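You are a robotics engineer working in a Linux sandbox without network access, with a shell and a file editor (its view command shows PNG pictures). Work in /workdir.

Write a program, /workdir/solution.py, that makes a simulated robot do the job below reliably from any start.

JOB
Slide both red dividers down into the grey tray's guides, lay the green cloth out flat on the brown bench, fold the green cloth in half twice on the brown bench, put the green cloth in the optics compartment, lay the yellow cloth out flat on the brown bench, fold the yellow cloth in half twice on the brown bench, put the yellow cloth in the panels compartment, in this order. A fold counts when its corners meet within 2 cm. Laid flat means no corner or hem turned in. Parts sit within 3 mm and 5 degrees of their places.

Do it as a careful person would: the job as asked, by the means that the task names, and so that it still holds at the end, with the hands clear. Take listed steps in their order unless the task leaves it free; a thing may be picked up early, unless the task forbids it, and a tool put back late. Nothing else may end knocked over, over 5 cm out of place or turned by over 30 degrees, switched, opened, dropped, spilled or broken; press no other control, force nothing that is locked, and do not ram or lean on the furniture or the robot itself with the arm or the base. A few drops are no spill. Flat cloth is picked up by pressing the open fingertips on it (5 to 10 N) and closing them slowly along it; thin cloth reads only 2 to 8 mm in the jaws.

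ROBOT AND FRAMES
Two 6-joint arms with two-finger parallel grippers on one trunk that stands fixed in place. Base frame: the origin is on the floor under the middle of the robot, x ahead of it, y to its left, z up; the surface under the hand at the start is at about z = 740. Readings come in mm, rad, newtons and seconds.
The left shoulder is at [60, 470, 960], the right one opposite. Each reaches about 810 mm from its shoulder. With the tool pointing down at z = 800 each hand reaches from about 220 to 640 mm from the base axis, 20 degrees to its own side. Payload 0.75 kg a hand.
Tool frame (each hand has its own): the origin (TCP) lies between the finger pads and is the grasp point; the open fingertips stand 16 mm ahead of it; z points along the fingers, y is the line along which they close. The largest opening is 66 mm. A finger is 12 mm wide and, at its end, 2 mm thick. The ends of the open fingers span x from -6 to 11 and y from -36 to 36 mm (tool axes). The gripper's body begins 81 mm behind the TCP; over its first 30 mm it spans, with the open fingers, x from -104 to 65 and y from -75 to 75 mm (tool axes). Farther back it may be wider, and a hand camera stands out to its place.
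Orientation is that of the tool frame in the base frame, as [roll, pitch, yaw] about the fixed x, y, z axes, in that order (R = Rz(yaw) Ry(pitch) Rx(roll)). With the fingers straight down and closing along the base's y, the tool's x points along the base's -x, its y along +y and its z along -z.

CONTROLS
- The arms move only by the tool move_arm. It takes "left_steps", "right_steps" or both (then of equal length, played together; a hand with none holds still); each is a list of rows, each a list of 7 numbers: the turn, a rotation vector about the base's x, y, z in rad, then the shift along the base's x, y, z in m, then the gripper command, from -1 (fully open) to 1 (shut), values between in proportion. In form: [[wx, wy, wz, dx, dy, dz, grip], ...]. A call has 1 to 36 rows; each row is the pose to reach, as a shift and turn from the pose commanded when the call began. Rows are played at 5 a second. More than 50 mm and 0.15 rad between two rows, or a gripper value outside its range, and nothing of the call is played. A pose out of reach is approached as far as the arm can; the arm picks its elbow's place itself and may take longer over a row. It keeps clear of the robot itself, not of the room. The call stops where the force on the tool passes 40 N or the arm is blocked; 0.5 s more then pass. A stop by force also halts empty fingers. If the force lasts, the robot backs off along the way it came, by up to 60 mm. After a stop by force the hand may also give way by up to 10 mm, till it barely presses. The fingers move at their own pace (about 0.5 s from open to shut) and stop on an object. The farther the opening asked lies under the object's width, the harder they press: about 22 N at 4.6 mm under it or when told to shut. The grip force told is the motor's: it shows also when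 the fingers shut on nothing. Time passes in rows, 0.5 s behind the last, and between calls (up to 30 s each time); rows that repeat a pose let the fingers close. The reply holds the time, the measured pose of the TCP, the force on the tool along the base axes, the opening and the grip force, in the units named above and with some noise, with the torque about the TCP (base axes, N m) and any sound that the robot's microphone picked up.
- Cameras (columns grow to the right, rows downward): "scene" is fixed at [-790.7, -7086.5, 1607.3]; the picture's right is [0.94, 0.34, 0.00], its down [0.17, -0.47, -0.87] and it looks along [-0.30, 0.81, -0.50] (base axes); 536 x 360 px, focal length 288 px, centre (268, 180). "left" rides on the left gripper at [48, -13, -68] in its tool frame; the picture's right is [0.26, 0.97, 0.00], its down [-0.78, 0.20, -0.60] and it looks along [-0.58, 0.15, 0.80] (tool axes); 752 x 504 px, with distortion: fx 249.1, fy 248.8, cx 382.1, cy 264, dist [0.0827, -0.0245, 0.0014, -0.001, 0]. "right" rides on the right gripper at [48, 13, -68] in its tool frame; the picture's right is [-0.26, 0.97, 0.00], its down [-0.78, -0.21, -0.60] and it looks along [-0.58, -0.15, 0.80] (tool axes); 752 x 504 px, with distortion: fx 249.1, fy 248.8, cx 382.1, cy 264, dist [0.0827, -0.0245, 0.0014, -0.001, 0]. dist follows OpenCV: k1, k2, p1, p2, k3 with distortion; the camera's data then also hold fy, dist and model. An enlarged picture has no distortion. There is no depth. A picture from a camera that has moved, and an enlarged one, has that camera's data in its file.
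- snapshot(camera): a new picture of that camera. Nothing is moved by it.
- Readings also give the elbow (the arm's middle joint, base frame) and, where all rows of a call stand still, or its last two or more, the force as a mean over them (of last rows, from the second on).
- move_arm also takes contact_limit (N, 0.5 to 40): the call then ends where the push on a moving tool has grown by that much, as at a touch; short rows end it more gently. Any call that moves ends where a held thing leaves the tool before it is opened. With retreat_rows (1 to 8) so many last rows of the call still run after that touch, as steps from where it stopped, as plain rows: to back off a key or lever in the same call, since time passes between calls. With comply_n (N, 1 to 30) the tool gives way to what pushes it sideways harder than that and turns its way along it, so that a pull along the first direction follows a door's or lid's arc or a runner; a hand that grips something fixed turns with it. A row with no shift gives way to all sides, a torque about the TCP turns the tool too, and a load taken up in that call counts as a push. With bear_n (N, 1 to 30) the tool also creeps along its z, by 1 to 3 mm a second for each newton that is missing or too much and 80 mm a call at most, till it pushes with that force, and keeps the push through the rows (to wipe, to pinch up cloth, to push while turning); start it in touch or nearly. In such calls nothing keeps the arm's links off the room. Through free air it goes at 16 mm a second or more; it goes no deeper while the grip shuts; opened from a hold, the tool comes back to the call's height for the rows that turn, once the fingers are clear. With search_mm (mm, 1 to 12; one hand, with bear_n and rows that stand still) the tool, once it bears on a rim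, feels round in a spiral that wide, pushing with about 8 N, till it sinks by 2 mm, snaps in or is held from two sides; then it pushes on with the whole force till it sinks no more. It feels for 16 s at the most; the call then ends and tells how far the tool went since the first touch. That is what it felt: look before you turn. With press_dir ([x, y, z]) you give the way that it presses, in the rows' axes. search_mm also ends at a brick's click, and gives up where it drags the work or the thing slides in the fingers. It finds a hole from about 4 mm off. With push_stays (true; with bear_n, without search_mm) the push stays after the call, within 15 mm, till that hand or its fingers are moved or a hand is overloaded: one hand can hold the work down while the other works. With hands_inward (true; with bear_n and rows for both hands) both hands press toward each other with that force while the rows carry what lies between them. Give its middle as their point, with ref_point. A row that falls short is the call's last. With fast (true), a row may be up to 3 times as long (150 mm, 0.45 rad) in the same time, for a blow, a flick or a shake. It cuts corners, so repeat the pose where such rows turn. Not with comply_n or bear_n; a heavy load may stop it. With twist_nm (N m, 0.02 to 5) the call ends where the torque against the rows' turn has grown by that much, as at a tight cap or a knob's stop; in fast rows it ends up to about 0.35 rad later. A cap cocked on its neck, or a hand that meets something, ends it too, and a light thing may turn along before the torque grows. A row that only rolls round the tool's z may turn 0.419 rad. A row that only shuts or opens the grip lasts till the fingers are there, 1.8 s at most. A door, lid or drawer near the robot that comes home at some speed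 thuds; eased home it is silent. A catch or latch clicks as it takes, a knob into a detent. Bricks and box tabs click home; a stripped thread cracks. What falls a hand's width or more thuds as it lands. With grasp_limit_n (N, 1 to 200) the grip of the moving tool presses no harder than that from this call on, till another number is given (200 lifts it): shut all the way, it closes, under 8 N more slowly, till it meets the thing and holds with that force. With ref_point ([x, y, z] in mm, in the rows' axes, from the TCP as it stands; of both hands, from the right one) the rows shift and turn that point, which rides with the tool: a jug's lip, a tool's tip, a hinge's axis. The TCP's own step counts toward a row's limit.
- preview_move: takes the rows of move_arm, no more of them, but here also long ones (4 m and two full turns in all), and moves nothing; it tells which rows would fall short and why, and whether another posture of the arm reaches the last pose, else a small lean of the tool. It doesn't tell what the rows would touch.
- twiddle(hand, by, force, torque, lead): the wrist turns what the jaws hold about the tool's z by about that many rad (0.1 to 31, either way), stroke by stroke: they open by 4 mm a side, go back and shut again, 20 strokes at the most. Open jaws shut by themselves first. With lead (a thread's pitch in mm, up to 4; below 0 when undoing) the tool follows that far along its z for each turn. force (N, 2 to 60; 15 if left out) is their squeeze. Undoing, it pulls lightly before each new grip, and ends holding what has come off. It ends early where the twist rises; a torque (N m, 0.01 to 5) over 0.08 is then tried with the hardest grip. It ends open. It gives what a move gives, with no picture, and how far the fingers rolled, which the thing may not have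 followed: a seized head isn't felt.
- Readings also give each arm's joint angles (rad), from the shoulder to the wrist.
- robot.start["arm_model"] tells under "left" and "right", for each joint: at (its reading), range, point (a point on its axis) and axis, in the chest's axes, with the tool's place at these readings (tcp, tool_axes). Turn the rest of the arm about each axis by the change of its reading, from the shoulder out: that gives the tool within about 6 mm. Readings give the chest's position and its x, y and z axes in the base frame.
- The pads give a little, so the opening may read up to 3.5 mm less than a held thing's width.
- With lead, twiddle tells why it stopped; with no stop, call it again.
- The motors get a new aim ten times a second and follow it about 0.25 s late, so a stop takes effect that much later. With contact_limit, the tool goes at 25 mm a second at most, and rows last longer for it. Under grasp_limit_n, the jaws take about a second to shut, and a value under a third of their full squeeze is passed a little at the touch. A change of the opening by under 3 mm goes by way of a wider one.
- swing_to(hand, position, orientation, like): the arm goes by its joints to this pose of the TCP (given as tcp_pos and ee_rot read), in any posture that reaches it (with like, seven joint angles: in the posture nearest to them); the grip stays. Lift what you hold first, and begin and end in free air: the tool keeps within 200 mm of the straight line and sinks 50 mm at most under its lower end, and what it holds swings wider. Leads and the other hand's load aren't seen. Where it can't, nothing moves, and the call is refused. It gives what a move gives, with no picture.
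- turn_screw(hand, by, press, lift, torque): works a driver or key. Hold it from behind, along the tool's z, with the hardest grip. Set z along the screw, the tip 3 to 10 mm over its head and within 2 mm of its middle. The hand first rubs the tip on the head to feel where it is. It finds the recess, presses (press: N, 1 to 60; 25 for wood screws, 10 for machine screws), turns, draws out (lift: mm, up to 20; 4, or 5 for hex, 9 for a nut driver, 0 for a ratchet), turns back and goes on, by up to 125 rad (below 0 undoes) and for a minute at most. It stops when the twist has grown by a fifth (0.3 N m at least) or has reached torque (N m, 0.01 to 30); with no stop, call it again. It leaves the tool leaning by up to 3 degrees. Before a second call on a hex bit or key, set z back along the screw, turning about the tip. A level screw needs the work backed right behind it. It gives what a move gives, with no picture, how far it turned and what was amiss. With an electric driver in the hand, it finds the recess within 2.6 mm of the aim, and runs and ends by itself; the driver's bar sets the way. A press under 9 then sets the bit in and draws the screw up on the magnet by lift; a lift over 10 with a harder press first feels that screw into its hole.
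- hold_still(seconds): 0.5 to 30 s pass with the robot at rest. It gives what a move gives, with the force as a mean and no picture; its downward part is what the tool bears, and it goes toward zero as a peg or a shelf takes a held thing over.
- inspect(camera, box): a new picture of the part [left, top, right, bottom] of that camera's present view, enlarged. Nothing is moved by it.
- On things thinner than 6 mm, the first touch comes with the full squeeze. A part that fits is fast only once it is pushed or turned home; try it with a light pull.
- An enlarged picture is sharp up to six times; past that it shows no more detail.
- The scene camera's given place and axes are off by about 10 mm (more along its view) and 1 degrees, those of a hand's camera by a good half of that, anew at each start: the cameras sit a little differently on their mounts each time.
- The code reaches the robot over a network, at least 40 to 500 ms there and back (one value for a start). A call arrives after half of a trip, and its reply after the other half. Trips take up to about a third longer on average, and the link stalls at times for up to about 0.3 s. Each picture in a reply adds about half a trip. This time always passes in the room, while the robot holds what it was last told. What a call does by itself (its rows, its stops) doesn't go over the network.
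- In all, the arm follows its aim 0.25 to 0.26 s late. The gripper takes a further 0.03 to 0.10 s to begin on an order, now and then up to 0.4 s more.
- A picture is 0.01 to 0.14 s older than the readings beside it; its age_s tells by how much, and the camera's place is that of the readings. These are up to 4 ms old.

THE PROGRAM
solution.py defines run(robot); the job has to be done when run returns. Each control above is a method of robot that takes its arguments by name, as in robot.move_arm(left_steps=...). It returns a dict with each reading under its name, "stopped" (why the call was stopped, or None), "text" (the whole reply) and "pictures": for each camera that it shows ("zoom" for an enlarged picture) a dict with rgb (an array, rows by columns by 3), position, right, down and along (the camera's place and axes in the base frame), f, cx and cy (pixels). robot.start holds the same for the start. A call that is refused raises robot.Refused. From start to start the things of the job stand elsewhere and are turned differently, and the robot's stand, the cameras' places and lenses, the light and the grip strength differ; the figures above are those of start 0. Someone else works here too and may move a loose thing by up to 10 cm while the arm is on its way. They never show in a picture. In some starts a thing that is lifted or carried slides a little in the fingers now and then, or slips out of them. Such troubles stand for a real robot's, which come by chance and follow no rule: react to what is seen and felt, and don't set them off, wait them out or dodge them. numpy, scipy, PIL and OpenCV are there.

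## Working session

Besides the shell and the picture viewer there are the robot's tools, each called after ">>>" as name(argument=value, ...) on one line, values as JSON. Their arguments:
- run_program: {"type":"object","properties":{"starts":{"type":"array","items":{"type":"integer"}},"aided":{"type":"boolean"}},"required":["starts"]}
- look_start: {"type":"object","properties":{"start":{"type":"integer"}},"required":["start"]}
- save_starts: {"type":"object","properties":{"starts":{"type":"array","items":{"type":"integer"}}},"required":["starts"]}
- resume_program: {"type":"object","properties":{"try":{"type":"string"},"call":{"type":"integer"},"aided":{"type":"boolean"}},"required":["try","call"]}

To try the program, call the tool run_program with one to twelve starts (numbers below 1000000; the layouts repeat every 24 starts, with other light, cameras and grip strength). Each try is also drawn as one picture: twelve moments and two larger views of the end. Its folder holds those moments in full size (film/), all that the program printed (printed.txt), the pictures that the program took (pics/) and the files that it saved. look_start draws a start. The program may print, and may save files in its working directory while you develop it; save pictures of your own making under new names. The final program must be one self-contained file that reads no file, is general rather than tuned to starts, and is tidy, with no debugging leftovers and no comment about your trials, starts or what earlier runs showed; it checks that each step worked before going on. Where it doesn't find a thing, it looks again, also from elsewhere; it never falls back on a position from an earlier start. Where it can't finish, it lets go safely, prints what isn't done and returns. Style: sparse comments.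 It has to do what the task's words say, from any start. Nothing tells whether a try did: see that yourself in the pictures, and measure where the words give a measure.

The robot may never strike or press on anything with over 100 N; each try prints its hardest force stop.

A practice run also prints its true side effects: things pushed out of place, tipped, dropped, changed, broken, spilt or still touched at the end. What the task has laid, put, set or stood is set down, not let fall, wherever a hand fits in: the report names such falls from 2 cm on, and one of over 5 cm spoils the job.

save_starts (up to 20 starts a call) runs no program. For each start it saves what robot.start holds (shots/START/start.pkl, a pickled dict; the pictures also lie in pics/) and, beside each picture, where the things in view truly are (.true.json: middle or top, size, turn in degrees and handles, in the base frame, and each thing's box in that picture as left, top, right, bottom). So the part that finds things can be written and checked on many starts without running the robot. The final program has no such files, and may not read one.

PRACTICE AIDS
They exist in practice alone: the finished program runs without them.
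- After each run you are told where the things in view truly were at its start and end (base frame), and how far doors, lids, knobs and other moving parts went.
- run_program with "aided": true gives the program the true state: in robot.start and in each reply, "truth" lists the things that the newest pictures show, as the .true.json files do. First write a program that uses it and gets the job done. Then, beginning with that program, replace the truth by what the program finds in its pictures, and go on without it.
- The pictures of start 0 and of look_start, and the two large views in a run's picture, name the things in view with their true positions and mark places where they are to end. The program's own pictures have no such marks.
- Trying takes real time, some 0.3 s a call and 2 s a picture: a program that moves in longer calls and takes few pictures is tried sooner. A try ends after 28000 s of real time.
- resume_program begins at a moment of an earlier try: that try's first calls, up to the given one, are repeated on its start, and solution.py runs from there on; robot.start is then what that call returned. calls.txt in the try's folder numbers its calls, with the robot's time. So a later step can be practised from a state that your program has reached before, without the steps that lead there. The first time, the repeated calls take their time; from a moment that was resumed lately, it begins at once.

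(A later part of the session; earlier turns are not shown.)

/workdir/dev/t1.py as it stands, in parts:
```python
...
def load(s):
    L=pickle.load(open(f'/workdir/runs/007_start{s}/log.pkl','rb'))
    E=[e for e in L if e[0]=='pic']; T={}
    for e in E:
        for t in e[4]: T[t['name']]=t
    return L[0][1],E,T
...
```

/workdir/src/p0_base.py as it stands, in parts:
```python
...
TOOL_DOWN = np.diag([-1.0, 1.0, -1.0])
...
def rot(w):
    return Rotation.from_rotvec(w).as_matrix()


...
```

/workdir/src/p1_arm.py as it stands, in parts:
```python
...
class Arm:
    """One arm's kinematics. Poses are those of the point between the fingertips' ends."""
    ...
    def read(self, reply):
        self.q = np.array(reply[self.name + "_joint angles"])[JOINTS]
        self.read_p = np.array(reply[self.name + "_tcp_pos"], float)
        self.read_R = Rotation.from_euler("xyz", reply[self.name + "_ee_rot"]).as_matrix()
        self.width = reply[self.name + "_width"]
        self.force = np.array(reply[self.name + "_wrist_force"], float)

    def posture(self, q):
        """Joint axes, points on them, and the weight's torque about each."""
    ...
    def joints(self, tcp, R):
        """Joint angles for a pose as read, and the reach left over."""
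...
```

```bash
cd /workdir && cat src/p2_view.py
```

```text
# Silhouette edges of the finger on the tool's +y side, with the jaws shut.
FINGER_EDGES = np.array([[[17.2, 22.2, -30], [8.1, 1.9, 16]],
                         [[8.1, 0, 16], [-1.8, 0, 16]],
                         [[-1.8, 0, 16], [-22.2, 5.7, -40]]])
FINGER_PARTS = [np.array([[8.1, 0, 16], [8.1, 2, 16], [-1.8, 0, 16], [17.2, 22.2, -30], [17, 5, -30],
                          [-22.2, 5.7, -40], [-20, 25, -40]]),
                np.array([[15, 5, -22], [16, 20, -24], [27, 6, -33], [28, 30, -33], [34, 7, -44], [34, 36, -44],
                          [30, 7, -56], [30, 38, -56], [-22.2, 5.7, -40], [-34, 8, -70], [-30, 40, -70]], float)]


def sample(image, pixels):
    x = np.clip(np.rint(pixels[..., 0]), 0, image.shape[1] - 1).astype(int)
    y = np.clip(np.rint(pixels[..., 1]), 0, image.shape[0] - 1).astype(int)
    return image[y, x]


def disc(radius):
    return cv2.getStructuringElement(cv2.MORPH_ELLIPSE, (2 * int(radius) + 1,) * 2)


def grown(mask, radius):
    return cv2.dilate(mask.astype(np.uint8), disc(radius)) > 0


def shrunk(mask, radius):
    return cv2.erode(mask.astype(np.uint8), disc(radius)) > 0


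def opened(mask, radius):
    return grown(shrunk(mask, radius), radius)


def blobs(mask, least=1):
    """The connected parts of a mask, the largest first."""
    count, labels, stats, _ = cv2.connectedComponentsWithStats(mask.astype(np.uint8))
    order = sorted(range(1, count), key=lambda i: -stats[i, cv2.CC_STAT_AREA])
    return [labels == i for i in order[:12] if stats[i, cv2.CC_STAT_AREA] >= least]


def contours(mask, mode=cv2.RETR_LIST):
    return [c[:, 0].astype(float) for c in cv2.findContours(mask.astype(np.uint8), mode, cv2.CHAIN_APPROX_NONE)[0]]


def edge_points(mask, strength, stride):
    """Sub-pixel points on the straighter parts of a mask's outline, and their outward normals."""
    points, normals = [np.zeros((0, 2))], [np.zeros((0, 2))]
    for contour in contours(mask):
        if len(contour) >= 30:
            tangent = np.roll(contour, -4, 0) - np.roll(contour, 4, 0)
            keep = (norm(tangent) > 6.5) & (contour > 5).all(1) & (contour < np.array(mask.shape[::-1]) - 6).all(1)
            points.append(contour[keep][::stride])
            normals.append(across(unit(tangent))[keep][::stride])
    points, normals = np.vstack(points), np.vstack(normals)
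    offsets = np.arange(-4, 4.1, 0.5)
    probes = points[:, None] + normals[:, None] * offsets[:, None]
    drop = np.maximum(-np.diff(map_coordinates(strength, [probes[..., 1], probes[..., 0]], order=1)), 0)
    drop = np.maximum(drop - 0.4 * drop.max(1, keepdims=True), 0) + 1e-9
    return points + normals * (drop @ (offsets[:-1] + 0.25) / drop.sum(1))[:, None], normals


def finger_segments(width):
    near = FINGER_EDGES + [0, width / 2, 0]
    return np.concatenate([near, (near * [1, -1, 1])[:, ::-1]])


class Edges:
    """Edge points as rays in the camera's frame, each with the normal of its edge."""

    def __init__(self, rays, normals):
        self.rays, self.normals = rays, normals

    def match(self, segments, p, R, tolerance):
        """The rays that lie near one of the projected segments, and which one each does."""
        a, b = (segments[:, 0] - p) @ R, (segments[:, 1] - p) @ R
        planes = unit(np.cross(a, b))
        beside = (self.rays @ np.cross(planes, a).T > 0) & (self.rays @ np.cross(b, planes).T > 0)
        miss = np.where(beside & (self.normals @ planes.T > 0.85), np.abs(self.rays @ planes.T), np.inf)
        near = miss.min(1) < tolerance
        return self.rays[near], miss.argmin(1)[near]


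def edge_misses(rays, which, segments, p, R):
    return (rays * (unit(np.cross(segments[:, 0] - p, segments[:, 1] - p)) @ R)[which]).sum(1)


def evened(which, most=10):
    """Weights that keep a long edge from counting for more than a few points."""
    return np.minimum(1, most / np.bincount(which, minlength=1)[which])


class View:
    """A hand camera's picture with its true pose."""

    def __init__(self, picture, arm):
        self.arm, self.rgb, self.width = arm, picture["rgb"], arm.width
        self.K = np.array([[picture["f"], 0, picture["cx"]], [0, picture.get("fy", picture["f"]), picture["cy"]],
                           [0, 0, 1.0]])
        self.dist = np.array(picture.get("dist", np.zeros(5)), float)
        self.told = np.array(picture["position"], float), camera_axes(picture)
        self.posture = arm.posture(arm.q)
        self.place()

    def place(self):
        self.p, self.R = self.arm.true_camera(self.posture, *self.told, self.arm.errors)

    def colours(self):
        """The smoothed picture, its log red/green and green/blue ratios, and its brightness."""
        image = cv2.GaussianBlur(self.rgb.astype(np.float32), (0, 0), 0.9) + 4
        return image, np.log(image[..., 0] / image[..., 1]), np.log(image[..., 1] / image[..., 2]), image.max(2)

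    def rays(self, pixels):
        if not len(pixels):
            return np.zeros((0, 3))
        flat = cv2.undistortPointsIter(np.array(pixels, float).reshape(-1, 1, 2), self.K, self.dist, None, None,
                                       (3, 30, 1e-6))[:, 0]
        return unit(np.c_[flat, np.ones(len(flat))])

    def pixels(self, local):
        depth = np.maximum(local[..., 2], 1e-3)
        x, y = local[..., 0] / depth, local[..., 1] / depth
        r = np.minimum(x * x + y * y, 3.6)
        k1, k2, p1, p2, k3 = self.dist
        bent = np.stack([x * k + 2 * p1 * x * y + p2 * (r + 2 * x * x), y * k + p1 * (r + 2 * y * y) + 2 * p2 * x * y], -1)
        return bent * np.diag(self.K)[:2] + self.K[:2, 2]

    def project(self, points):
        return self.pixels((points - self.p) @ self.R)

    def shows(self, pixels, margin=2):
        return ((pixels >= margin) & (pixels <= np.array(self.rgb.shape[1::-1]) - 1 - margin)).all(-1)

    def on_plane(self, pixels, height=0.0):
        rays = self.rays(pixels) @ self.R.T
        return self.p + rays * ((BENCH_Z + height - self.p[2]) / np.minimum(rays[:, 2], -1e-3))[:, None]

    def fingers(self, margin=3):
        mask = np.zeros(self.rgb.shape[:2], np.uint8)
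        p, R = self.arm.mount
        for side in (1, -1):
            for part in FINGER_PARTS:
                local = ((part + [0, self.width / 2, 0]) * [1, side, 1] - p) @ R
                local[:, 2] = np.maximum(local[:, 2], 3)
                hull = cv2.convexHull((local[:, :2] / local[:, 2:]).astype(np.float32))[:, 0]
                rim = np.linspace(hull, np.roll(hull, -1, 0), 12, axis=1).reshape(-1, 2)
                cv2.fillPoly(mask, [np.rint(self.pixels(np.c_[rim, np.ones(len(rim))])).astype(np.int32)], 1)
        return grown(mask, margin)

    def masks(self):
        """Where the picture shows each of the things, told by colour."""
        _, u, v, value = self.colours()
        free = ~self.fingers(1)
        wood = (u > 0.07) & (u < 0.5) & (v > 0.09) & (v - 1.6 * u < 0.22) & (value > 45) & free
        masks = {"wood": wood,
                 "red": (u > 0.55) & (v < 0.6 * u) & (value > 35),
                 "green": (u < -0.12) & (v > 0.08) & (value > 25),
                 "yellow": (v - 1.6 * u > 0.27) & (u > -0.08) & (v > 0.35) & (value > 50)}
        masks = {name: opened(mask, 1) for name, mask in masks.items()}
        masks["grey"] = (np.abs(u) < 0.2) & (u < 0.1) & (v < 0.15) & free
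        return masks

    def edges(self, points, normals):
        rays = self.rays(points)
        planes = unit(np.cross(rays, self.rays(points + across(normals)) - rays))
        return Edges(rays, planes * np.sign(((self.rays(points + normals) - rays) * planes).sum(1))[:, None])

    def wood_edges(self):
        image, masks = self.colours()[0], self.masks()
        points, normals = edge_points(masks["wood"], image[..., 0] - image[..., 2], 4)
        outside = points + 4 * normals
        keep = sample(masks["grey"], outside) & ~sample(self.fingers(5), outside)
        return self.edges(points[keep], normals[keep])


class Plan:
    """A grid over the bench, seen from above."""

    def __init__(self, centre, reach, cell):
        self.cell = cell
        self.origin = np.array(centre[:2], float) - reach
        x, y = (np.arange(int(n)) * cell for n in np.broadcast_to(reach, 2) * 2 / cell + 1)
        self.xy = self.origin + np.stack(np.meshgrid(x, y), -1)

    def lookup(self, view, height=0.0):
        """A function that lays a picture's mask onto the grid at this height."""
        pixels = view.project(raised(self.xy, height))
        inside = view.shows(pixels)
        return lambda mask: sample(mask, pixels) & inside

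    def world(self, cells):
        return self.origin + np.asarray(cells) * self.cell

    def cells(self, xy):
        return (np.asarray(xy)[..., :2] - self.origin) / self.cell


def rectangle(xy):
    """Centre, heading of the long side and half sizes of the tightest rectangle."""
    centre, size, angle = cv2.minAreaRect(xy.astype(np.float32))
    yaw = np.radians(angle) + (np.pi / 2 if size[1] > size[0] else 0)
    return np.array(centre, float), wrap(yaw, np.pi), np.sort(size)[::-1] / 2
```

```bash
cd /workdir && cat src/p3_survey.py src/p4_cell.py
```

```text
# Tip position (y to the arm's own side), yaw from the arm's bearing toward its side, outward lean.
SURVEY_POSES = [(330, 250, 1050, 0.5, -0.3), (330, 420, 1000, -1.3, -0.1), (480, 330, 900, -1.7, 0.25),
                (560, 200, 900, -0.6, 0.45), (520, 170, 960, 1.3, 0.3), (400, 150, 880, 2.2, 0.0),
                (340, 170, 900, -0.7, 0.0), (430, 300, 980, 1.7, -0.1), (330, 250, 1040, -0.4, -0.25)]


def fit_mount(arm, views):
    """Finds where the camera sits on the hand, from the outline of the open fingers."""
    brightness = np.percentile([view.colours()[3] for view in views], 75, axis=0).astype(np.float32)
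    dark = opened(brightness < 0.55 * np.median(brightness[60:200, 250:500]), 1)
    edges = views[0].edges(*edge_points(dark, -brightness, 1))
    segments = finger_segments(np.median([view.width for view in views]))
    p0, R0 = arm.told_mount

    def mount(x):
        return p0 + x[:3], R0 @ rot(x[3:])

    best = (0, None)
    for depth in (0, -10, 10):
        x = np.r_[R0[:, 2] * depth, 0, 0, 0]
        for tolerance in (0.15, 0.1, 0.06, 0.03, 0.015, 0.007):
            rays, which = edges.match(segments, *mount(x), tolerance)
            x = robust_fit(lambda y: edge_misses(rays, which, segments, *mount(y)), x, [6, 6, 9] + [0.008] * 3,
                           tolerance / 5, weight=evened(which))
        support = np.minimum(np.bincount(edges.match(segments, *mount(x), 0.004)[1], minlength=6), 40)
        if support.sum() > best[0] and (support > 5).sum() >= 5:
            best = support.sum(), x
    if best[1] is None:
        raise Failure(f"the {arm.name} camera doesn't show its fingers")
    arm.mount = mount(best[1])
    arm.errors[15:] = np.r_[R0.T @ best[1][:3], best[1][3:]]
    trace("mount", arm.name, best)  #dbg


class Scene:
    """The bench and the tray, fitted together with both arms' errors."""

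    def __init__(self, arms, views):
        self.arms, self.sights = arms, []
        for arm in arms:
            fit_mount(arm, [view for view in views if view.arm is arm])
        self.priors = [np.r_[np.zeros(15), arm.errors[15:]] for arm in arms]
        for view in views:
            view.place()
            self.add(view)
        self.sketch(views)
        self.refine((0.25, 0.18, 0.12, 0.08, 0.05, 0.03, 0.015, 0.008, 0.005))

    def add(self, view):
        self.sights.append((view.arm, view.posture, view.told, view.wood_edges()))

    def sketch(self, views):
        plan = Plan((550, 0), (600, 1100), 5)
        wood, grey = np.zeros((2,) + plan.xy.shape[:2])
        for view in views:
            masks, laid = view.masks(), plan.lookup(view)
            weight = 1 / norm(raised(plan.xy) - view.p) ** 4
            wood += weight * laid(masks["wood"] | masks["green"] | masks["yellow"] | masks["red"])
            grey += weight * laid(masks["grey"])
        tops = blobs(opened(wood > grey, 2), 4000)
        if not tops:
            raise Failure("the bench isn't in sight")
        centre, yaw, half = rectangle(plan.xy[tops[0]])
        self.bench = Box(raised(centre, -15), rot_z(yaw), np.r_[half, 15])
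        holes = blobs(opened((grey > wood) & (self.bench.clearance(plan.xy) < -45), 8), 1200)
        if not holes:
            raise Failure("the tray isn't in sight")
        centre, yaw, _ = rectangle(plan.xy[holes[0]])
        self.tray = Box(raised(centre, TRAY_HALF[2]), rot_z(yaw), TRAY_HALF)

    def refine(self, tolerances=(0.01, 0.005)):
        size = len(ERROR_SPREAD)
        for tolerance in tolerances:
            groups, weights = [], []
            for arm in self.arms:
                sights = [sight[1:] for sight in self.sights if sight[0] is arm]
                posture = [np.array(part) for part in zip(*(sight[0] for sight in sights))]
                told = [np.array(part) for part in zip(*(sight[1] for sight in sights))]
                rays, pairs, owners = [], [], []
                for i, (p, R) in enumerate(zip(*arm.true_camera(posture, *told, arm.errors))):
                    outline = np.vstack([self.bench.outline(p), self.tray.outline(p)[:, ::-1] + 8])
                    corners = np.vstack([self.bench.corners(), self.tray.corners()])
                    found, which = sights[i][2].match(corners[outline], p, R, tolerance)
                    rays.append(found)
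                    pairs.append(outline[which])
                    owners.append(np.full(len(which), i))
                    weights.append(evened(which, 5))
                groups.append((arm, posture, told, np.vstack(rays), np.vstack(pairs), np.concatenate(owners)))

            def boxes(x):
                bench = self.bench.moved(np.r_[x[:2], 0], UP * x[2])
                bench.half[:2] += x[3:5]
                return bench, self.tray.moved(np.r_[x[5:7], 0], UP * x[7])

            def residuals(x):
                corners, misses = np.vstack([box.corners() for box in boxes(x[2 * size:])]), []
                for errors, (arm, posture, told, rays, pairs, owners) in zip(np.split(x[:2 * size], 2), groups):
                    p, R = arm.true_camera(posture, *told, errors)
                    planes = unit(np.cross(corners[pairs[:, 0]] - p[owners], corners[pairs[:, 1]] - p[owners]))
                    misses.append((apply(R[owners], rays) * planes).sum(1))
                return np.concatenate(misses)

            x = robust_fit(residuals, np.r_[self.arms[0].errors, self.arms[1].errors, np.zeros(8)],
                           np.r_[ERROR_SPREAD, ERROR_SPREAD, 80, 80, 0.2, 80, 80, 80, 80, 0.2], tolerance / 4,
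                           np.r_[self.priors[0], self.priors[1], np.zeros(8)], np.concatenate(weights), steps=2)
            self.misfit = np.median(np.abs(residuals(x)))
            self.support = sum(len(group[3]) for group in groups) / sum(len(sight[3].rays) for sight in self.sights)
            self.bench, self.tray = boxes(x[2 * size:])
            self.arms[0].errors, self.arms[1].errors = np.split(x[:2 * size], 2)
        trace("scene", self.bench.centre, self.bench.half, heading(self.bench.R[:, 0]), self.tray.centre, heading(self.tray.R[:, 0]), "px", self.misfit * 250, self.support)  #dbg
TRAVEL_HEIGHT = 110.0


class Cell(Motion):
    """The robot at its bench: looking, and getting about safely."""

    def __init__(self, robot):
        super().__init__(robot)
        self.scene = None

    def snap(self, arm, around=None):
        """A picture of the arm's camera; given points, only the part that holds them, enlarged."""
        box = None
        if around is not None:
            blank = View(self.robot.start["pictures"][arm.name], arm)
            blank.told = arm.read_p + arm.read_R @ arm.told_mount[0], arm.read_R @ arm.told_mount[1]
            blank.place()
            pixels, size = blank.project(around), np.array(blank.rgb.shape[1::-1])
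            zoom = np.clip((size / np.ptp(pixels, axis=0)).min(), 1, 5)
            corner = np.clip((pixels.min(0) + pixels.max(0) - size / zoom) / 2, 0, size - size / zoom)
            box = [int(c) for c in np.r_[corner, corner + size / zoom]] if zoom > 1.3 else None
        reply = self.robot.inspect(camera=arm.name, box=box) if box else self.robot.snapshot(camera=arm.name)
        view = View(reply["pictures"]["zoom" if box else arm.name], arm)
        trace_view(view, reply, "zoom" if box else "snap")  #dbg
        return view

    def survey(self):
        """Looks round from several postures and fits the scene and the arms' errors."""
        views = []
        for shift in (0.0, 0.3):
            for x, y, z, yaw, lean in SURVEY_POSES:
                paths = {}
                for arm in self.arms:
                    tip = vec(x, y * arm.side, z)
                    bearing = arm.bearing(tip)
                    paths[arm] = [(tip, tool_rotation(bearing + arm.side * (yaw - shift), lean * direction(bearing)))]
                self.move(paths, rest=1)
                views += [self.snap(arm) for arm in self.arms]
            try:
                self.scene = Scene(self.arms, views)
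            except Failure as failure:
                print(failure)
                continue
            if self.scene.misfit < 0.0015 and self.scene.support > 0.6:
                for view in views:
                    view.place()
                return views
        raise Failure("the bench and the tray couldn't be measured")

    def rest_pose(self, arm):
        tip = vec(330, 330 * arm.side, BENCH_Z + 240)
        return tip, tool_rotation(arm.bearing(tip))

    def route(self, arm, tip, R, *opening, height=TRAVEL_HEIGHT):
        """Waypoints that rise to a safe height, cross, and come down to the pose."""
        here, now = arm.pose
        path, level = [], BENCH_Z + height
        if norm(tip[:2] - here[:2]) > 40 or norm(rotvec(R @ now.T)) > 0.5:
            if here[2] < level - 10:
                path.append((raised(here, height), now))
            if tip[2] < level - 10:
                path.append((raised(tip, height), R, *opening))
        return path + [(tip, R, *opening)]

    def go(self, goals, height=TRAVEL_HEIGHT, **options):
        routes = {arm: self.route(arm, *goal, height=height) for arm, goal in goals.items()}
        if not self.move(routes, **options):
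            trace("go stopped")  #dbg
            self.move({arm: [(arm.tip + 30 * UP, arm.pose[1])] for arm in goals})
            if not self.move({arm: self.route(arm, *goal, height=height + 30) for arm, goal in goals.items()}, **options):
                raise Failure("an arm is blocked on its way")

    def viewpoint(self, arm, target, height=400.0, back=150.0, swing=0.0):
        """A pose with the camera this high and about this far back, the target clear of the fingers."""
        sight = unit(vec(-0.4, 0.11 * arm.side, 0.9))
        for extra in range(0, 500, 20):
            way = direction(arm.bearing(target) + swing)
            eye = raised(target[:2] - way * (back + extra), height)
            pitch = np.arctan2(back + extra, eye[2] - target[2]) - np.arctan2(-sight[0], sight[2])
            R = tool_rotation(heading(way), pitch * way) @ rot(vec(np.arcsin(sight[1]), 0, 0))
            tip = eye + R @ (TIP - arm.mount[0])
            if arm.ease(tip, R) > 0.3:
                return tip, R
            if norm(eye[:2] - arm.shoulder[:2]) < 330:
                break
        return self.rest_pose(arm)
```

```bash
cd /workdir && cat src/p5_dividers.py dev/dbg.py dev/build.py dev/sol.py dev/x1.py
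```

```text
GRIP_INSET = 48.0
GRIP_DEPTH = 22.0


def red_edges(view):
    image, masks = view.colours()[0], view.masks()
    points, normals = edge_points(masks["red"], image[..., 0] - 1.25 * image[..., 1], 2)
    outside = points + 4 * normals
    keep = ~sample(view.fingers(3) | masks["green"] | masks["yellow"], outside)
    return view.edges(points[keep], normals[keep])


def fit_box(box, sights, spread, tolerances=(0.06, 0.03, 0.015, 0.008, 0.004)):
    """Fits a box to (edges, p, R) sights; spread is that of its shifts and turns in its own axes."""
    def placed(x):
        return box.moved(box.R @ x[:3], box.R @ x[3:])

    x, matches = np.zeros(6), []
    for tolerance in tolerances:
        now, matches = placed(x), []
        for edges, p, R in sights:
            outline = now.outline(p)
            matches.append((*edges.match(now.corners()[outline], p, R, tolerance), outline, p, R))

        def residuals(y):
            corners = placed(y).corners()
            return np.concatenate([edge_misses(rays, which, corners[outline], p, R)
                                   for rays, which, outline, p, R in matches])

        x = robust_fit(residuals, x, spread, tolerance / 4, steps=2,
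                       weight=np.concatenate([evened(match[1], 6) for match in matches]))
    return placed(x), sum(len(match[0]) for match in matches)


def red_share(box, views):
    """The share of the box that shows red, of what no finger hides."""
    inner = np.array([[x, y, z] for x in np.linspace(-0.93, 0.93, 15) for y in (-0.4, 0.4) for z in (-0.7, 0, 0.7)])
    red = seen = 0
    for view in views:
        pixels = view.project(box.centre + (inner * box.half) @ box.R.T)
        masks = view.masks()
        clear = view.shows(pixels) & ~sample(view.fingers(3) | masks["green"] | masks["yellow"], pixels)
        red, seen = red + sample(masks["red"], pixels)[clear].sum(), seen + clear.sum()
    return red / max(seen, 20)


def stands(box):
    return abs(box.R[2, 2]) > 0.94


def find_dividers(views, bench):
    """The dividers that the views show, standing or lying, as boxes."""
    plan = Plan(bench.centre, np.ptp(bench.corners(), axis=0)[:2] / 2, 3)
    heights = (8, 22, 38)
    red, seen = np.zeros((2, len(heights)) + plan.xy.shape[:2])
    for view in views:
        masks = view.masks()
        clear = ~(view.fingers(3) | masks["green"] | masks["yellow"])
        for i, height in enumerate(heights):
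            laid = plan.lookup(view, height)
            red[i] += laid(masks["red"])
            seen[i] += laid(clear)
    filled = (red >= 0.7 * seen) & (red >= 1)
    sights = [(red_edges(view), view.p, view.R) for view in views]
    guesses = []
    for footprint, posture, height in ((filled.all(0), np.eye(3), DIVIDER_HALF[2]),
                                       (filled[0] & ~filled[2], rot(vec(np.pi / 2, 0, 0)), DIVIDER_HALF[1])):
        for blob in blobs(footprint, 60)[:4]:
            xy = plan.xy[blob]
            for _ in range(2):
                if len(xy) >= 60:
                    centre, yaw, ends = longest_strip(xy, 2 * height if height > 10 else 0)
                    guesses += [Box(raised(centre + direction(yaw) * along, height), rot_z(yaw) @ posture, DIVIDER_HALF)
                                for along in {ends[0] + DIVIDER_HALF[0], ends[1] - DIVIDER_HALF[0]}]
                    xy = xy[guesses[-1].clearance(xy) > 8]
    fits = [fit_box(guess, sights, [15, 6, 4, 0.1, 0.05, 0.1], (0.04, 0.02, 0.01, 0.006)) for guess in guesses]
    found = []
    for box, support in sorted(fits, key=lambda fit: -fit[1]):
        if support > 25 and all(other.clearance(box.centre) > 3 for other in found) and red_share(box, views) > 0.72:
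            found.append(box)
    trace("dividers", [(b.centre, round(np.degrees(heading(b.R[:, 0])), 1), round(b.R[2, 2], 2)) for b in found], [f[1] for f in fits])  #dbg
    return found[:2]


def longest_strip(xy, standing):
    """The middle, heading and ends of the divider-wide strip that holds most of the points."""
    width, best = 2 * DIVIDER_HALF[1 if standing else 2], (0,)
    for yaw in np.arange(0, np.pi, 0.03):
        side = np.sort(xy @ across(direction(yaw)))
        counts = np.searchsorted(side, side + width) - np.arange(len(side))
        if counts.max() > best[0]:
            best = counts.max(), yaw, side[counts.argmax()] + width / 2
    _, yaw, side = best
    inside = xy[np.abs(xy @ across(direction(yaw)) - side) <= width / 2 + 0.1]
    along = (inside - inside.mean(0)) @ direction(yaw)
    return inside.mean(0), yaw, (along.min(), along.max())
import pickle as _pk, time as _tm, os as _os
np.set_printoptions(precision=2, suppress=True, linewidth=200)
_LOG = {"t": 0.0, "n": 0, "t0": _tm.time(), "pics": 0, "out": None, "truth": None}
def trace(*a):
    if _LOG["out"] is None: _LOG["out"] = open(_os.environ.get("TRACE", "out.txt"), "a")
    print(f"[{_LOG['t']:.0f}s c{_LOG['n']} r{_tm.time()-_LOG['t0']:.0f}]", *[round(float(x), 2) if isinstance(x, (float, np.floating)) else x for x in a], file=_LOG["out"], flush=True)
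def _rec(*a):
    with open("rec.pkl", "ab") as f: _pk.dump(a, f)
def trace_call(steps, options):
    _rec("call", steps, options)
def trace_reply(m, reply):
    _LOG["t"] = reply["time_s"]; _LOG["n"] += 1
    _rec("reply", {k: v for k, v in reply.items() if k != "pictures"})
    if reply["stopped"]: trace("STOP", reply["stopped"][:110])
    for line in reply["text"].splitlines():
        if "sound" in line or "heard" in line or "short" in line or "reach" in line: trace("TEXT", line[:200])
def trace_view(view, reply, tag):
    _LOG["n"] += 1; _LOG["pics"] += 1; _LOG["truth"] = reply.get("truth")
    view.id = _LOG["n"]
    _rec("view", _LOG["n"], tag, view.arm.name, dict(K=view.K, dist=view.dist, told=view.told, p=view.p, R=view.R, q=view.arm.q, width=view.width, mount=view.arm.mount), reply.get("truth"))
def truth(name):
    return [t for t in _LOG["truth"] or [] if t["name"] == name]
def trace_image(name, im):
    cv2.imwrite(f"d_{_LOG['n']:04d}_{name}.png", im)
import sys,glob,re
def build(final=False,extra=None,upto=None):
    parts=sorted(glob.glob('/workdir/src/p*.py'))
    txt=[open(p).read().rstrip()+'\n' for p in parts]
    if final:
        s='\n\n'.join(txt)
        return ''.join(l for l in s.splitlines(True) if not l.rstrip().endswith('#dbg'))
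    s='\n\n'.join(txt)+'\n\n'+open('/workdir/dev/dbg.py').read()
    for e in extra or []: s+='\n\n'+open(e).read()
    return s
if __name__=='__main__':
    a=sys.argv[1:]
    s=build('--final' in a,[x for x in a if not x.startswith('--')])
    compile(s,'solution.py','exec'); open('/workdir/solution.py','w').write(s); print('built',len(s.splitlines()),'lines')
import os; os.environ.setdefault('TRACE','/dev/stdout')
import build as _b
open('/tmp/_sol.py','w').write(_b.build())
exec(compile(open('/tmp/_sol.py').read(),'/tmp/_sol.py','exec'))
def run(robot):
    c=Cell(robot); views=c.survey()
    for n in ('divider','brown bench','cloth tray'):
        trace([(t.get('centre',t.get('top')),t['yaw']) for t in robot.start['truth'] if t['name']==n])
    t=_tm.time(); ds=find_dividers([views[i] for i in (0,1,8,9,14,15,16,17)],c.scene.bench); trace('time',_tm.time()-t)
    for a in c.arms: trace(a.name,np.degrees(a.errors[:10]),a.errors[10:13],np.degrees(a.errors[13:15]))
    T=c.scene.tray; r=c.right
    c.go({c.left:c.rest_pose(c.left)})
    for yaw,off in ((1.57,[0,40,0]),(-1.57,[0,-40,0]),(0.,[-30,-60,0])):
        goal=(raised(T.centre+off,70),tool_rotation(yaw))
        c.go({r:goal}); trace('miss',r.tip-goal[0]); c.snap(r)
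    b=c.scene.bench
    for arm,pts in ((c.right,[(T.centre[0]-120,T.centre[1]-150),(T.centre[0]+180,T.centre[1]-150)]),(c.left,[(470,b.centre[1]+520)])):
        for xy in pts:
            p=raised(xy,12); R=arm.reaching(p,arm.bearing(p))
            if R is None: continue
            c.go({arm:(p,R,0)}); e1=arm.tip-p
            c.settle({arm:(p,R)},within=0.5); e2=arm.tip-p
            c.move({arm:[(p-[0,0,25],R)]},contact_limit=4,step=5); trace('touch',arm.name,xy,e1,e2,arm.tip-p+[0,0,12],arm.force)
        c.go({arm:c.rest_pose(arm)})
```

```bash
cd /workdir && ls runs && cat runs/008_start0/out.txt && cat runs/008_start0/calls.txt | head -60 && python3 - <<'E'
import pickle
f=open('/workdir/runs/008_start0/rec.pkl','rb')
R=[]
while True:
    try: R.append(pickle.load(f))
    except EOFError: break
r=[x for x in R if x[0]=='reply']
print(r[-3][1]['text'])
print(r[-2][1]['text'])
print(r[-2][1].keys())
E
```

```text
002_start1
004_start0
005_start0
006_start0
006_start13
006_start3
006_start4
007_start0
007_start1
007_start11
007_start13
007_start2
007_start23
007_start3
007_start5
008_start0
008_start11
008_start13
008_start16
008_start2
008_start22
[30s c27 r34] mount left (np.int64(201), array([ 4.9 , -2.98,  3.82,  0.01,  0.  ,  0.  ]))
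[30s c27 r34] mount right (np.int64(203), array([-4.01, -0.16, -2.47, -0.  ,  0.01,  0.  ]))
[30s c27 r39] scene [632.66  49.83 725.  ] [600.01 349.28  15.  ] -1.57 [ 525.61 -260.47  757.  ] 0.0 px 0.08 0.87
[30s c27 r39] [([439.0, 32.0, 762.0], -54.0), ([332.0, -16.0, 762.0], 86.0)]
[30s c27 r39] [([635.0, 50.0, 740.0], -90.0)]
[30s c27 r39] [([527.0, -260.0, 757.0], -90.0)]
[30s c27 r42] dividers [(array([330.73, -16.  , 763.79]), np.float64(86.2), np.float64(1.0)), (array([436.15,  31.55, 762.09]), np.float64(125.4), np.float64(1.0))] [203, 203, 460, 460]
[30s c27 r42] time 2.75
[30s c27 r42] left [-0.23 -0.23 -0.3   0.37  3.37 -3.3  -0.07  0.02  0.01 -0.04] [ 7.01 -0.78  1.39] [0.34 0.69]
[30s c27 r42] right [ 1.28 -0.27 -0.53 -3.55 -1.31  6.06 -0.04  0.03  0.06 -0.15] [-7.    0.79  1.31] [-0.32  0.78]
[38s c29 r45] miss [-4.03  1.58  6.52]
[44s c31 r49] miss [-0.86  1.47  1.28]
[47s c33 r52] miss [0.07 0.01 0.71]
[53s c39 r56] STOP stopped in row 4 (right hand): the force on the tool changed by as much as was asked; the commanded pose now l
[53s c39 r56] touch right (np.float64(405.614285936961), np.float64(-410.46704855306746)) [ 1.61 -1.51  1.9 ] [-4.47 -0.79 -1.6 ] [-1.88 -0.4   1.31] [ 0.8 -1.2  1. ]
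[60s c44 r60] STOP stopped in row 5 (right hand): the force on the tool changed by as much as was asked; the commanded pose now l
[60s c44 r60] touch right (np.float64(705.614285936961), np.float64(-410.46704855306746)) [-3.47  6.68 -5.18] [-0.95 -1.49 -3.38] [ 2.66 -1.22  4.23] [-1.8 -0.4  3.4]
[70s c50 r65] STOP stopped in row 5 (left hand): the force on the tool changed by as much as was asked; the commanded pose now li
[70s c50 r65] touch left (470, np.float64(569.832170740048)) [-0.18 -2.21  1.78] [ 1.56  2.   -0.03] [3.04 2.67 1.85] [ 1.9 -0.4  0.9]
1 1.8 s move_arm
2 1.9 s snapshot
3 2.0 s snapshot
4 4.9 s move_arm
5 5.0 s snapshot
6 5.1 s snapshot
7 7.0 s move_arm
8 7.0 s snapshot
9 7.2 s snapshot
10 9.4 s move_arm
11 9.5 s snapshot
12 9.7 s snapshot
13 13.1 s move_arm
14 13.2 s snapshot
15 13.3 s snapshot
16 15.4 s move_arm
17 15.5 s snapshot
18 15.6 s snapshot
19 20.7 s move_arm
20 20.8 s snapshot
21 20.9 s snapshot
22 25.8 s move_arm
23 25.9 s snapshot
24 26.0 s snapshot
25 30.3 s move_arm
26 30.4 s snapshot
27 30.5 s snapshot
28 36.0 s move_arm
29 38.0 s move_arm
30 38.1 s snapshot
31 43.5 s move_arm
32 43.6 s snapshot
33 46.9 s move_arm
34 46.9 s snapshot
35 49.0 s move_arm
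36 49.8 s move_arm
37 50.6 s move_arm
38 51.4 s move_arm
39 52.8 s move_arm
40 56.2 s move_arm
41 57.0 s move_arm
42 57.7 s move_arm
43 58.5 s move_arm
44 60.2 s move_arm
45 63.3 s move_arm
46 65.9 s move_arm
47 66.7 s move_arm
48 67.5 s move_arm
49 68.2 s move_arm
50 69.8 s move_arm
51 72.4 s move_arm
time_s: 68.2
left_tcp_pos: [478.1, 572.7, 766.9]
left_ee_rot: [-3.137, 0.058, -2.85]
left_wrist_force: [0.4, 0.1, 0.9]
left_torque: [-0.04, 0.0, 0.0]
left_width: 0.0
left_grasp_force: 15.8
left_joint angles: [-0.243, 0.562, 0.0, 1.812, 0.003, 0.71, 0.045]
left_elbow: [264.1, 520.2, 1181.8]
right_tcp_pos: [340.1, -330.6, 1004.1]
right_ee_rot: [3.087, -0.007, -2.592]
right_wrist_force: [1.7, 0.5, 0.5]
right_torque: [-0.03, -0.03, 0.0]
right_width: 0.0
right_grasp_force: 17.3
right_joint angles: [0.428, -0.124, 0.0, 1.901, 0.054, 1.379, -0.133]
right_elbow: [80.0, -461.0, 1265.1]
left joints allow a turn about the tool's z of: [2.967, -2.967]
chest position: [0.2, -0.1, 959.9]
chest axes: [[1.0, 0.0, 0.0], [0.0, 1.0, 0.0], [0.0, 0.0, 1.0]]
time_s: 69.8
left_tcp_pos: [479.5, 573.2, 756.9]
left_ee_rot: [-3.138, 0.065, -2.85]
left_wrist_force: [1.9, -0.4, 0.9]
left_torque: [-0.02, -0.1, 0.0]
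left_width: 0.0
left_grasp_force: 16.2
left_joint angles: [-0.243, 0.586, 0.0, 1.812, 0.002, 0.679, 0.047]
left_elbow: [269.0, 521.9, 1177.0]
right_tcp_pos: [340.5, -330.3, 1004.1]
right_ee_rot: [3.087, -0.004, -2.592]
right_wrist_force: [0.2, 0.6, 1.2]
right_torque: [-0.05, 0.06, 0.01]
right_width: 0.0
right_grasp_force: 17.2
right_joint angles: [0.428, -0.124, 0.0, 1.902, 0.054, 1.375, -0.133]
right_elbow: [80.0, -461.0, 1265.1]
left joints allow a turn about the tool's z of: [2.967, -2.967]
chest position: [0.2, -0.1, 959.9]
chest axes: [[1.0, 0.0, 0.0], [0.0, 1.0, 0.0], [0.0, 0.0, 1.0]]
stopped in row 5 (left hand): the force on the tool changed by as much as was asked; the commanded pose now lies on the row's line, as far along as the tool got
dict_keys(['stopped', 'text', 'time_s', 'left_tcp_pos', 'left_ee_rot', 'left_wrist_force', 'left_torque', 'left_width', 'left_grasp_force', 'left_joint angles', 'left_elbow', 'right_tcp_pos', 'right_ee_rot', 'right_wrist_force', 'right_torque', 'right_width', 'right_grasp_force', 'right_joint angles', 'right_elbow', "left joints allow a turn about the tool's z of", 'chest position', 'chest axes', 'stopped in row 5 (left hand)', 'truth'])
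```

```bash
cd /workdir/dev && cat > rec.py <<'E'
import pickle, numpy as np
def load(d):
    f=open(f'/workdir/runs/{d}/rec.pkl','rb'); R=[]
    while True:
        try: R.append(pickle.load(f))
        except EOFError: break
    return R
def start(n): return pickle.load(open(f'/workdir/shots/{n%24}/start.pkl','rb'))
E
cat > t6.py <<'E'
import os; os.environ['TRACE']='/tmp/tr.txt'
from sol import *
from rec import *
for st in (0,2):
  S=start(st); R=load(f'008_start{st}')
  for name in ('right',):
    arm=Arm(name,S); cp,cR=arm.read_p.copy(),arm.read_R.copy()
    qc_prev=arm.joints(cp,cR)[0]
    for r in R:
        if r[0]=='call':
            s=r[1].get(name+'_steps'); moved=s is not None
            if s: cp=cp+np.array(s[-1][3:6])*1000; cR=rot(np.array(s[-1][:3]))@cR
        elif r[0]=='reply':
            arm.read(r[1]); qc=arm.joints(cp,cR)[0]; qr=arm.joints(arm.read_p,arm.read_R)[0]
            ax,pts,tq=arm.posture(arm.q)
            F=arm.force; T=np.array(r[1][name+'_torque'])
            tau=(np.cross(arm.read_p-pts,F)/1000+T)@np.eye(3); tau=(tau*ax).sum(1)
            print(f"{r[1]['time_s']:5.1f}",'dq',np.round((qc-qc_prev)*1000).astype(int),'err',np.round((qc-qr)*1000).astype(int),'tau',np.round(tau,2),'g',np.round(tq[1:5],1),'dp',np.round(arm.read_p-cp,1),'STOP' if r[1]['stopped'] else '')
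            qc_prev=qc
            if r[1]['stopped']: break
E
python3 t6.py
```

```text
  1.8 dq [-414 -334  441   -2  169 -592] err [  2 -12  23 -12 -13  -1] tau [ 0.04 -0.38 -0.87  0.03 -0.43 -0.  ] g [ 2.4  1.4 -0.  -0.3] dp [1.4 2.9 2. ] 
  4.9 dq [ -500  -393   610     6  -428 -1798] err [  8 -22  40 -14 -53   6] tau [-0.26 -0.05 -0.6  -0.17 -0.37  0.05] g [ 1.5  1.4 -0.  -0.1] dp [0.8 0.9 6.2] 
  7.0 dq [ 147  399  -83   -8 -692 -392] err [  8  -2  24 -14 -75   0] tau [-0.15  0.39  0.95  0.03  0.51  0.07] g [ 2.4  1.4 -0.   0.2] dp [-5.9 -3.3  2.7] 
  9.4 dq [ 192  315 -461  -87  -31 1164] err [ 17   3   6 -53 -41  58] tau [-0.3  -0.03  0.8  -0.1   0.55 -0.05] g [3.2 1.6 0.  0.4] dp [-3.8 -5.1  0.2] 
 13.1 dq [  66    8 -278   64  472 1851] err [  2   9 -16  10   2   1] tau [ 0.14  0.5   0.8   0.02  0.48 -0.07] g [3.2 1.6 0.  0.3] dp [-1.1 -4.2 -0.6] 
 15.4 dq [168 -59 345  29 -34 879] err [ -9  -9   4  30 -14 -18] tau [-0.47 -0.08 -0.96 -0.24 -0.64 -0.04] g [ 3.   1.4  0.  -0. ] dp [-0.6 -2.7 -3.2] 
 20.7 dq [   85  -172   192   -26    16 -2872] err [ 16 -17  25 -27 -39  11] tau [-0.29  0.08 -0.78 -0.08 -0.63  0.04] g [ 2.6  1.4 -0.  -0.1] dp [ 0.7 -1.9 -0.3] 
 25.8 dq [-409  -11 -244   20  370 2356] err [-11  14 -10  14  -4   3] tau [-0.05  0.22  0.6  -0.06  0.3  -0.06] g [ 2.6  1.4  0.  -0.1] dp [-3.9 -0.1  3.3] 
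 30.3 dq [  255  -104   -21    -4   247 -2073] err [ 19 -23  20 -23 -31   0] tau [-0.    0.45 -0.12  0.02 -0.42  0.04] g [ 2.4  1.4 -0.  -0.3] dp [ 1.4 -1.9 -1.6] 
 36.0 dq [0 0 0 0 0 0] err [ 17 -21  21 -23 -30   0] tau [-0.31  0.41 -0.07 -0.18 -0.31  0.01] g [ 2.4  1.4 -0.  -0.3] dp [ 1.3 -1.3 -0.7] 
 38.0 dq [-214  578 -197   70 -661 -807] err [  6  -3  27 -21 -52  13] tau [ 0.34 -0.4  -0.54  0.12 -0.24  0.01] g [ 3.5  1.4 -0.1 -0. ] dp [-2.6  0.   6.1] 
 43.5 dq [-166  -54  129   19   -2 2980] err [-13  24 -16  21   0  -6] tau [ 0.21 -0.17 -0.43  0.05 -0.26 -0.02] g [ 3.3  1.3 -0.1 -0. ] dp [-3.1  1.8  7.6] 
 46.9 dq [  -10   -95   183   -27   -98 -1554] err [  2  22  -9 -20 -10  10] tau [-0.43 -0.75 -0.67 -0.1  -0.17  0.03] g [ 3.1  1.3 -0.1 -0. ] dp [-2.6  1.8  8.5] 
 49.0 dq [-149 -143  544  -18 -424 -321] err [ 13  31  -5 -40 -24  48] tau [-0.06 -0.45 -0.39 -0.03 -0.1   0.  ] g [ 2.4  0.9 -0.  -0. ] dp [-0.8  0.4 10.4] 
 49.8 dq [  9   5   2 -11  -2  24] err [ 20  29  -6 -40 -19  52] tau [-0.01 -0.4  -0.68  0.03 -0.26  0.  ] g [ 2.4  0.9 -0.  -0. ] dp [ 0.1 -2.1  9.7] 
 50.6 dq [ 7 -2  0  0  5  2] err [ 21  28 -10 -40 -12  48] tau [-0.29 -0.1  -0.31 -0.13 -0.14 -0.04] g [ 2.4  0.9 -0.  -0. ] dp [-0.8 -2.6  8.5] 
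 51.4 dq [ 1 -1 -4  0  6 -4] err [ 21  26 -15 -41 -21  45] tau [-0.47  0.04  0.49 -0.13  0.25  0.02] g [ 2.4  0.9 -0.  -0. ] dp [-5.  -3.2  6.9] 
 52.8 dq [  1  68  -8  -6 -75   4] err [ 22  69 -23 -46 -60  50] tau [-0.46 -0.51 -0.47 -0.16 -0.16 -0.  ] g [ 2.4  0.9 -0.  -0. ] dp [-6.8 -3.1 21.2] STOP
  2.7 dq [1105  105 -496    0  663  917] err [  1  -2   5  17 -11   7] tau [ 0.06  0.22  0.76  0.01  0.38 -0.03] g [ 2.4  1.4  0.  -0.3] dp [ 1.4 -3.4  1.2] 
  6.1 dq [ -479  -370   586     8  -399 -1778] err [  8 -11  14 -11 -12   4] tau [-0.   -0.13 -0.58  0.03 -0.23  0.06] g [ 1.5  1.4 -0.  -0.1] dp [1.8 0.5 1.1] 
  8.7 dq [ 132  378  -86  -20 -671 -403] err [ 19   2  -3 -31 -16  29] tau [ 0.12 -0.03  0.72  0.07  0.46  0.02] g [ 2.4  1.4 -0.   0.2] dp [-2.8 -4.5 -1.1] 
 11.5 dq [ 181  314 -458  -31  -34 1123] err [  9   2 -17  -8   6  16] tau [-0.6  -0.19  0.68 -0.13  0.54 -0.01] g [3.2 1.6 0.  0.4] dp [-1.3 -5.3 -4.9] 
 15.6 dq [  69  -26 -211   34  383 1873] err [  1 -29  16  24 -33  -3] tau [-0.25  0.84  0.71 -0.1   0.21 -0.05] g [3.2 1.6 0.  0.2] dp [  0.7  -5.4 -11.8] 
 18.3 dq [186 -63 322 -13 -11 915] err [  6 -33  22   8 -38   7] tau [ 0.07 -0.2  -1.03 -0.   -0.67 -0.01] g [ 3.   1.4  0.  -0. ] dp [ 1.  -5.  -9.3] 
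 23.9 dq [   64  -126   135    28    86 -2911] err [ 12 -10  -8  -5   8   2] tau [-0.07 -0.16 -0.92 -0.05 -0.57 -0.01] g [ 2.6  1.4 -0.  -0.1] dp [ 2.3 -3.5 -6.2] 
 29.5 dq [-398  -46 -193   -6  300 2377] err [-10 -20  23  17 -38   5] tau [ 0.08  0.14  0.76  0.01  0.42 -0.07] g [ 2.6  1.4  0.  -0.1] dp [-1.5  0.1 -0.7] 
 34.4 dq [  239   -72   -55    21   299 -2082] err [ 10 -13  -4   2   5   1] tau [-0.07  0.45 -0.18 -0.02 -0.44  0.04] g [ 2.4  1.4 -0.  -0.3] dp [ 3.5 -2.4 -5.8] 
 40.4 dq [0 0 0 0 0 0] err [  9 -10  -5   2   6   1] tau [ 0.47  0.11 -0.12  0.24 -0.15  0.05] g [ 2.4  1.4 -0.  -0.3] dp [ 3.2 -2.2 -5. ] 
 42.5 dq [ -66  548 -148   16 -629 -555] err [ 1  8 -7 -3 -1  2] tau [-0.07  0.12 -0.24 -0.02 -0.24  0.03] g [ 3.4  1.4 -0.  -0.1] dp [-1.2 -0.5  2.4] 
 48.2 dq [-156 -120  250    4 -122 2991] err [ -4  -6  24  11 -42  -2] tau [-0.06 -0.01 -0.06 -0.1  -0.02 -0.04] g [ 3.1  1.3 -0.  -0.1] dp [-0.8 -0.6  3.8] 
 51.8 dq [  -16   -80   153    21   -62 -1590] err [ -7  11  -1  17  -6 -16] tau [-0.13 -0.34 -0.5  -0.02 -0.19  0.03] g [ 2.9  1.2 -0.  -0.1] dp [-0.3 -0.   4.4] 
 54.2 dq [-119 -137  537   -7 -402 -468] err [ -2  18  -3  18  -8 -12] tau [ 0.16 -0.14 -0.31  0.   -0.15 -0.03] g [ 2.2  0.8 -0.  -0.1] dp [ 1.1 -1.1  5.5] 
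 55.0 dq [ 5  0  6 -2 -8 11] err [  2  16   0  16 -10  -2] tau [ 0.08 -0.23 -0.41 -0.02 -0.14 -0.04] g [ 2.2  0.8 -0.  -0.1] dp [ 1.8 -2.1  5.1] 
 55.9 dq [ 5 -3  3 -2 -2 10] err [ 4 13 -1 19 -8 -8] tau [-0.23 -0.33 -0.34 -0.06 -0.1   0.01] g [ 2.2  0.8 -0.  -0.1] dp [ 1.4 -3.1  3.9] 
 56.8 dq [ 2 -3 -2  3  2 -6] err [  6  10  -6  18   4 -12] tau [-0.04  0.15 -0.2  -0.04 -0.15 -0.01] g [ 2.2  0.8 -0.  -0.1] dp [ 1.2 -3.8  2.1] 
 58.5 dq [  2  73  -7   1 -62  -6] err [  5  53 -15  21 -30 -21] tau [-0.6  -0.76 -0.04 -0.25  0.18 -0.01] g [ 2.2  0.8 -0.  -0.1] dp [-0.5 -4.1 15. ] STOP
```

```bash
cd /workdir/dev && cat > t6.py <<'E'
import os; os.environ['TRACE']='/tmp/tr.txt'
from sol import *
from rec import *
from scipy.optimize import least_squares
for st in (0,2,11,13,16,22):
  S=start(st); R=load(f'008_start{st}')
  for name in ('right','left'):
    arm=Arm(name,S); p0=arm.read_p.copy(); cp=np.zeros(3); cR=TOOL_DOWN.copy()
    D=[]; track=[]
    for r in R:
        if r[0]=='call':
            s=r[1].get(name+'_steps'); 
            if s:
                track+=[(cp+np.array(w[3:6])*1000,rot(np.array(w[:3]))@cR) for w in s]; cp,cR=track[-1]
        elif r[0]=='reply':
            if r[1]['stopped'] and s: break
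            arm.read(r[1]); 
            if s: D.append((len(track),arm.joints(arm.read_p,arm.read_R)[0],arm.posture(arm.q)[2],r[1]['time_s']))
    def model(x,show=False):
        Q=np.array([arm.joints(p0+x[:3]+p,R_)[0] for p,R_ in track])
        f=np.abs(x[3:9])/1000; q=Q[0].copy(); out=[]; hist=[]
        for qc in Q:
            q=np.clip(q,qc-f,qc+f); hist.append(q-qc)
        for n,qr,tq,t in D:
            pred=Q[n-1]+hist[n-1]+tq*np.r_[0,x[9:13],0]/1000
            out.append((qr-pred)*1000)
            if show: print(np.round((qr-Q[n-1])*1000).astype(int),np.round(hist[n-1]*1000).astype(int),np.round(out[-1]).astype(int))
        return np.array(out)
    s=least_squares(lambda x:np.r_[model(x).ravel(),x[9:]*0.1],np.r_[0,0,3,[8.]*6,0,0,0,0],diff_step=None,x_scale=1,max_nfev=15)
    print(st,name,np.round(s.x,1),'rms',np.round(model(s.x).std(0),1))
    if st==0 and name=='right': model(s.x,True)
E
python3 t6.py
```

```text
0 right [ -0.   -2.3  12.    4.4  11.2   6.6   2.7   2.    6.7   7.6   3.6 -39.3  15.6] rms [2.2 2.6 3.5 3.  3.1 5.7]
[ 8 29 -2  2 -4  1] [ 4 11 -7  3 -2  7] [ 3 -1  0 -1  2 -6]
[11 19  2 -1 -4  7] [ 4 11 -7 -3  2  7] [ 7 -4  4  1 -4  0]
[ 3 12 12 -2  8 14] [ -4 -11   7   3   2   7] [ 7  5  0 -5  2  7]
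[ -3  14   9   7  10 -18] [ -4 -11   7   3   2  -7] [  1   0  -4   6   1 -12]
[-1 17  9 -3  3 -8] [ -4 -11   7  -3  -2  -7] [ 4  3 -4  1  1 -2]
[ 3 34 -3 -6 -2 -3] [-4 10 -7 -3  1 -7] [ 7  2 -1 -3 -4  4]
[-2 34 -7  2  1  6] [-4 11 -7  3  0  7] [ 3  3 -6 -1  2 -1]
[  9   7  20   0  -9 -11] [  4 -11   7  -3  -2  -7] [ 4 -1  8  4 -5 -4]
[-3 30 12  3 -4  3] [-4 11  7 -3 -2  7] [ 1  0  0  5  3 -4]
[ 5 13 -4  2  3 -4] [  4 -11  -7  -3   2   7] [  1  -2  -2   1   2 -10]
[ 11   8   1  -3   1 -11] [  4 -11  -7  -3   2  -7] [ 6 -5  3 -2 -1 -5]
[ 9 10 -4  2  6  3] [  4 -11  -7  -3   2   7] [ 5 -2 -2  2  5 -4]
[  5   7  -4   6   5 -11] [  3 -11  -7   1   2   7] [  2   0  -1   4   4 -18]
[ -2   9  -4   7   1 -15] [ -4 -11  -7   3   2  -7] [ 2  2 -1  3 -1 -8]
[ -3  10   0   7  -6 -11] [-4 -9 -7  3 -2 -7] [ 2  1  4  4 -3 -4]
[-3 12  5  8  2 -9] [-4 -8 -2  3 -2 -3] [ 1  2  4  4  5 -6]
0 left [ 0.7  0.7  7.   6.4 10.4  8.4  1.1  3.5  4.   6.1  6.7 -8.8  1. ] rms [1.9 3.6 4.1 1.8 4.1 2.5]
2 right [ 4.2  0.2  6.7  4.1  7.9  6.3 -0.   6.4  7.6  4.2 13.  49.7 -4.4] rms [3.4 5.2 7.7 6.3 8.7 6.6]
2 left [ -0.2   0.4   8.    4.8  12.1   7.4   1.1   0.9   7.1   8.6   3.2 -23.1   3.6] rms [1.9 2.5 3.  1.9 3.3 3.9]
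11 right [ 2.   0.3  6.2  3.8 12.2  9.1  0.8  0.2  6.1  5.1 11.1 -9.9  8.9] rms [2.8 4.2 4.9 2.1 4.2 3.4]
11 left [-0.3  2.  11.7  3.3 11.2  8.1  0.6  3.   9.5  8.3  4.  -2.3 -1.6] rms [2.9 3.2 5.9 3.5 3.9 5.2]
13 right [-0.6 -1.7 10.4  5.6 10.7  8.9  3.9  2.8  3.9  7.5  4.6 27.9 -0. ] rms [3.6 3.9 4.5 3.6 5.  5. ]
13 left [  0.    0.9   7.4   4.9  10.4   7.7   0.8   4.1   9.4   7.9   4.1 -20.5   9.7] rms [1.8 2.6 4.1 2.2 4.4 5.2]
16 right [  1.2  -0.6  12.2   5.5  11.1   8.9   1.4   3.3   3.7   5.9   9.2 -16.1   8.4] rms [1.5 2.  3.  2.4 3.1 3. ]
16 left [ 1.   0.1  7.6  3.3  9.9  8.1  1.4  2.2  6.   7.   6.3  8.6 14. ] rms [1.6 2.2 3.5 2.  4.3 2. ]
22 right [ 2.7 -0.7  6.9  3.8 10.4  8.5 -0.   5.6  8.6  6.5  9.3 50.8  5.9] rms [3.5 5.1 6.6 7.1 6.7 7.6]
22 left [ 0.8 -0.8  6.2  5.9 10.8  6.4  3.8  1.5  7.3  6.   7.7 26.6  4.7] rms [2.  4.7 5.6 3.1 5.  3.4]
```

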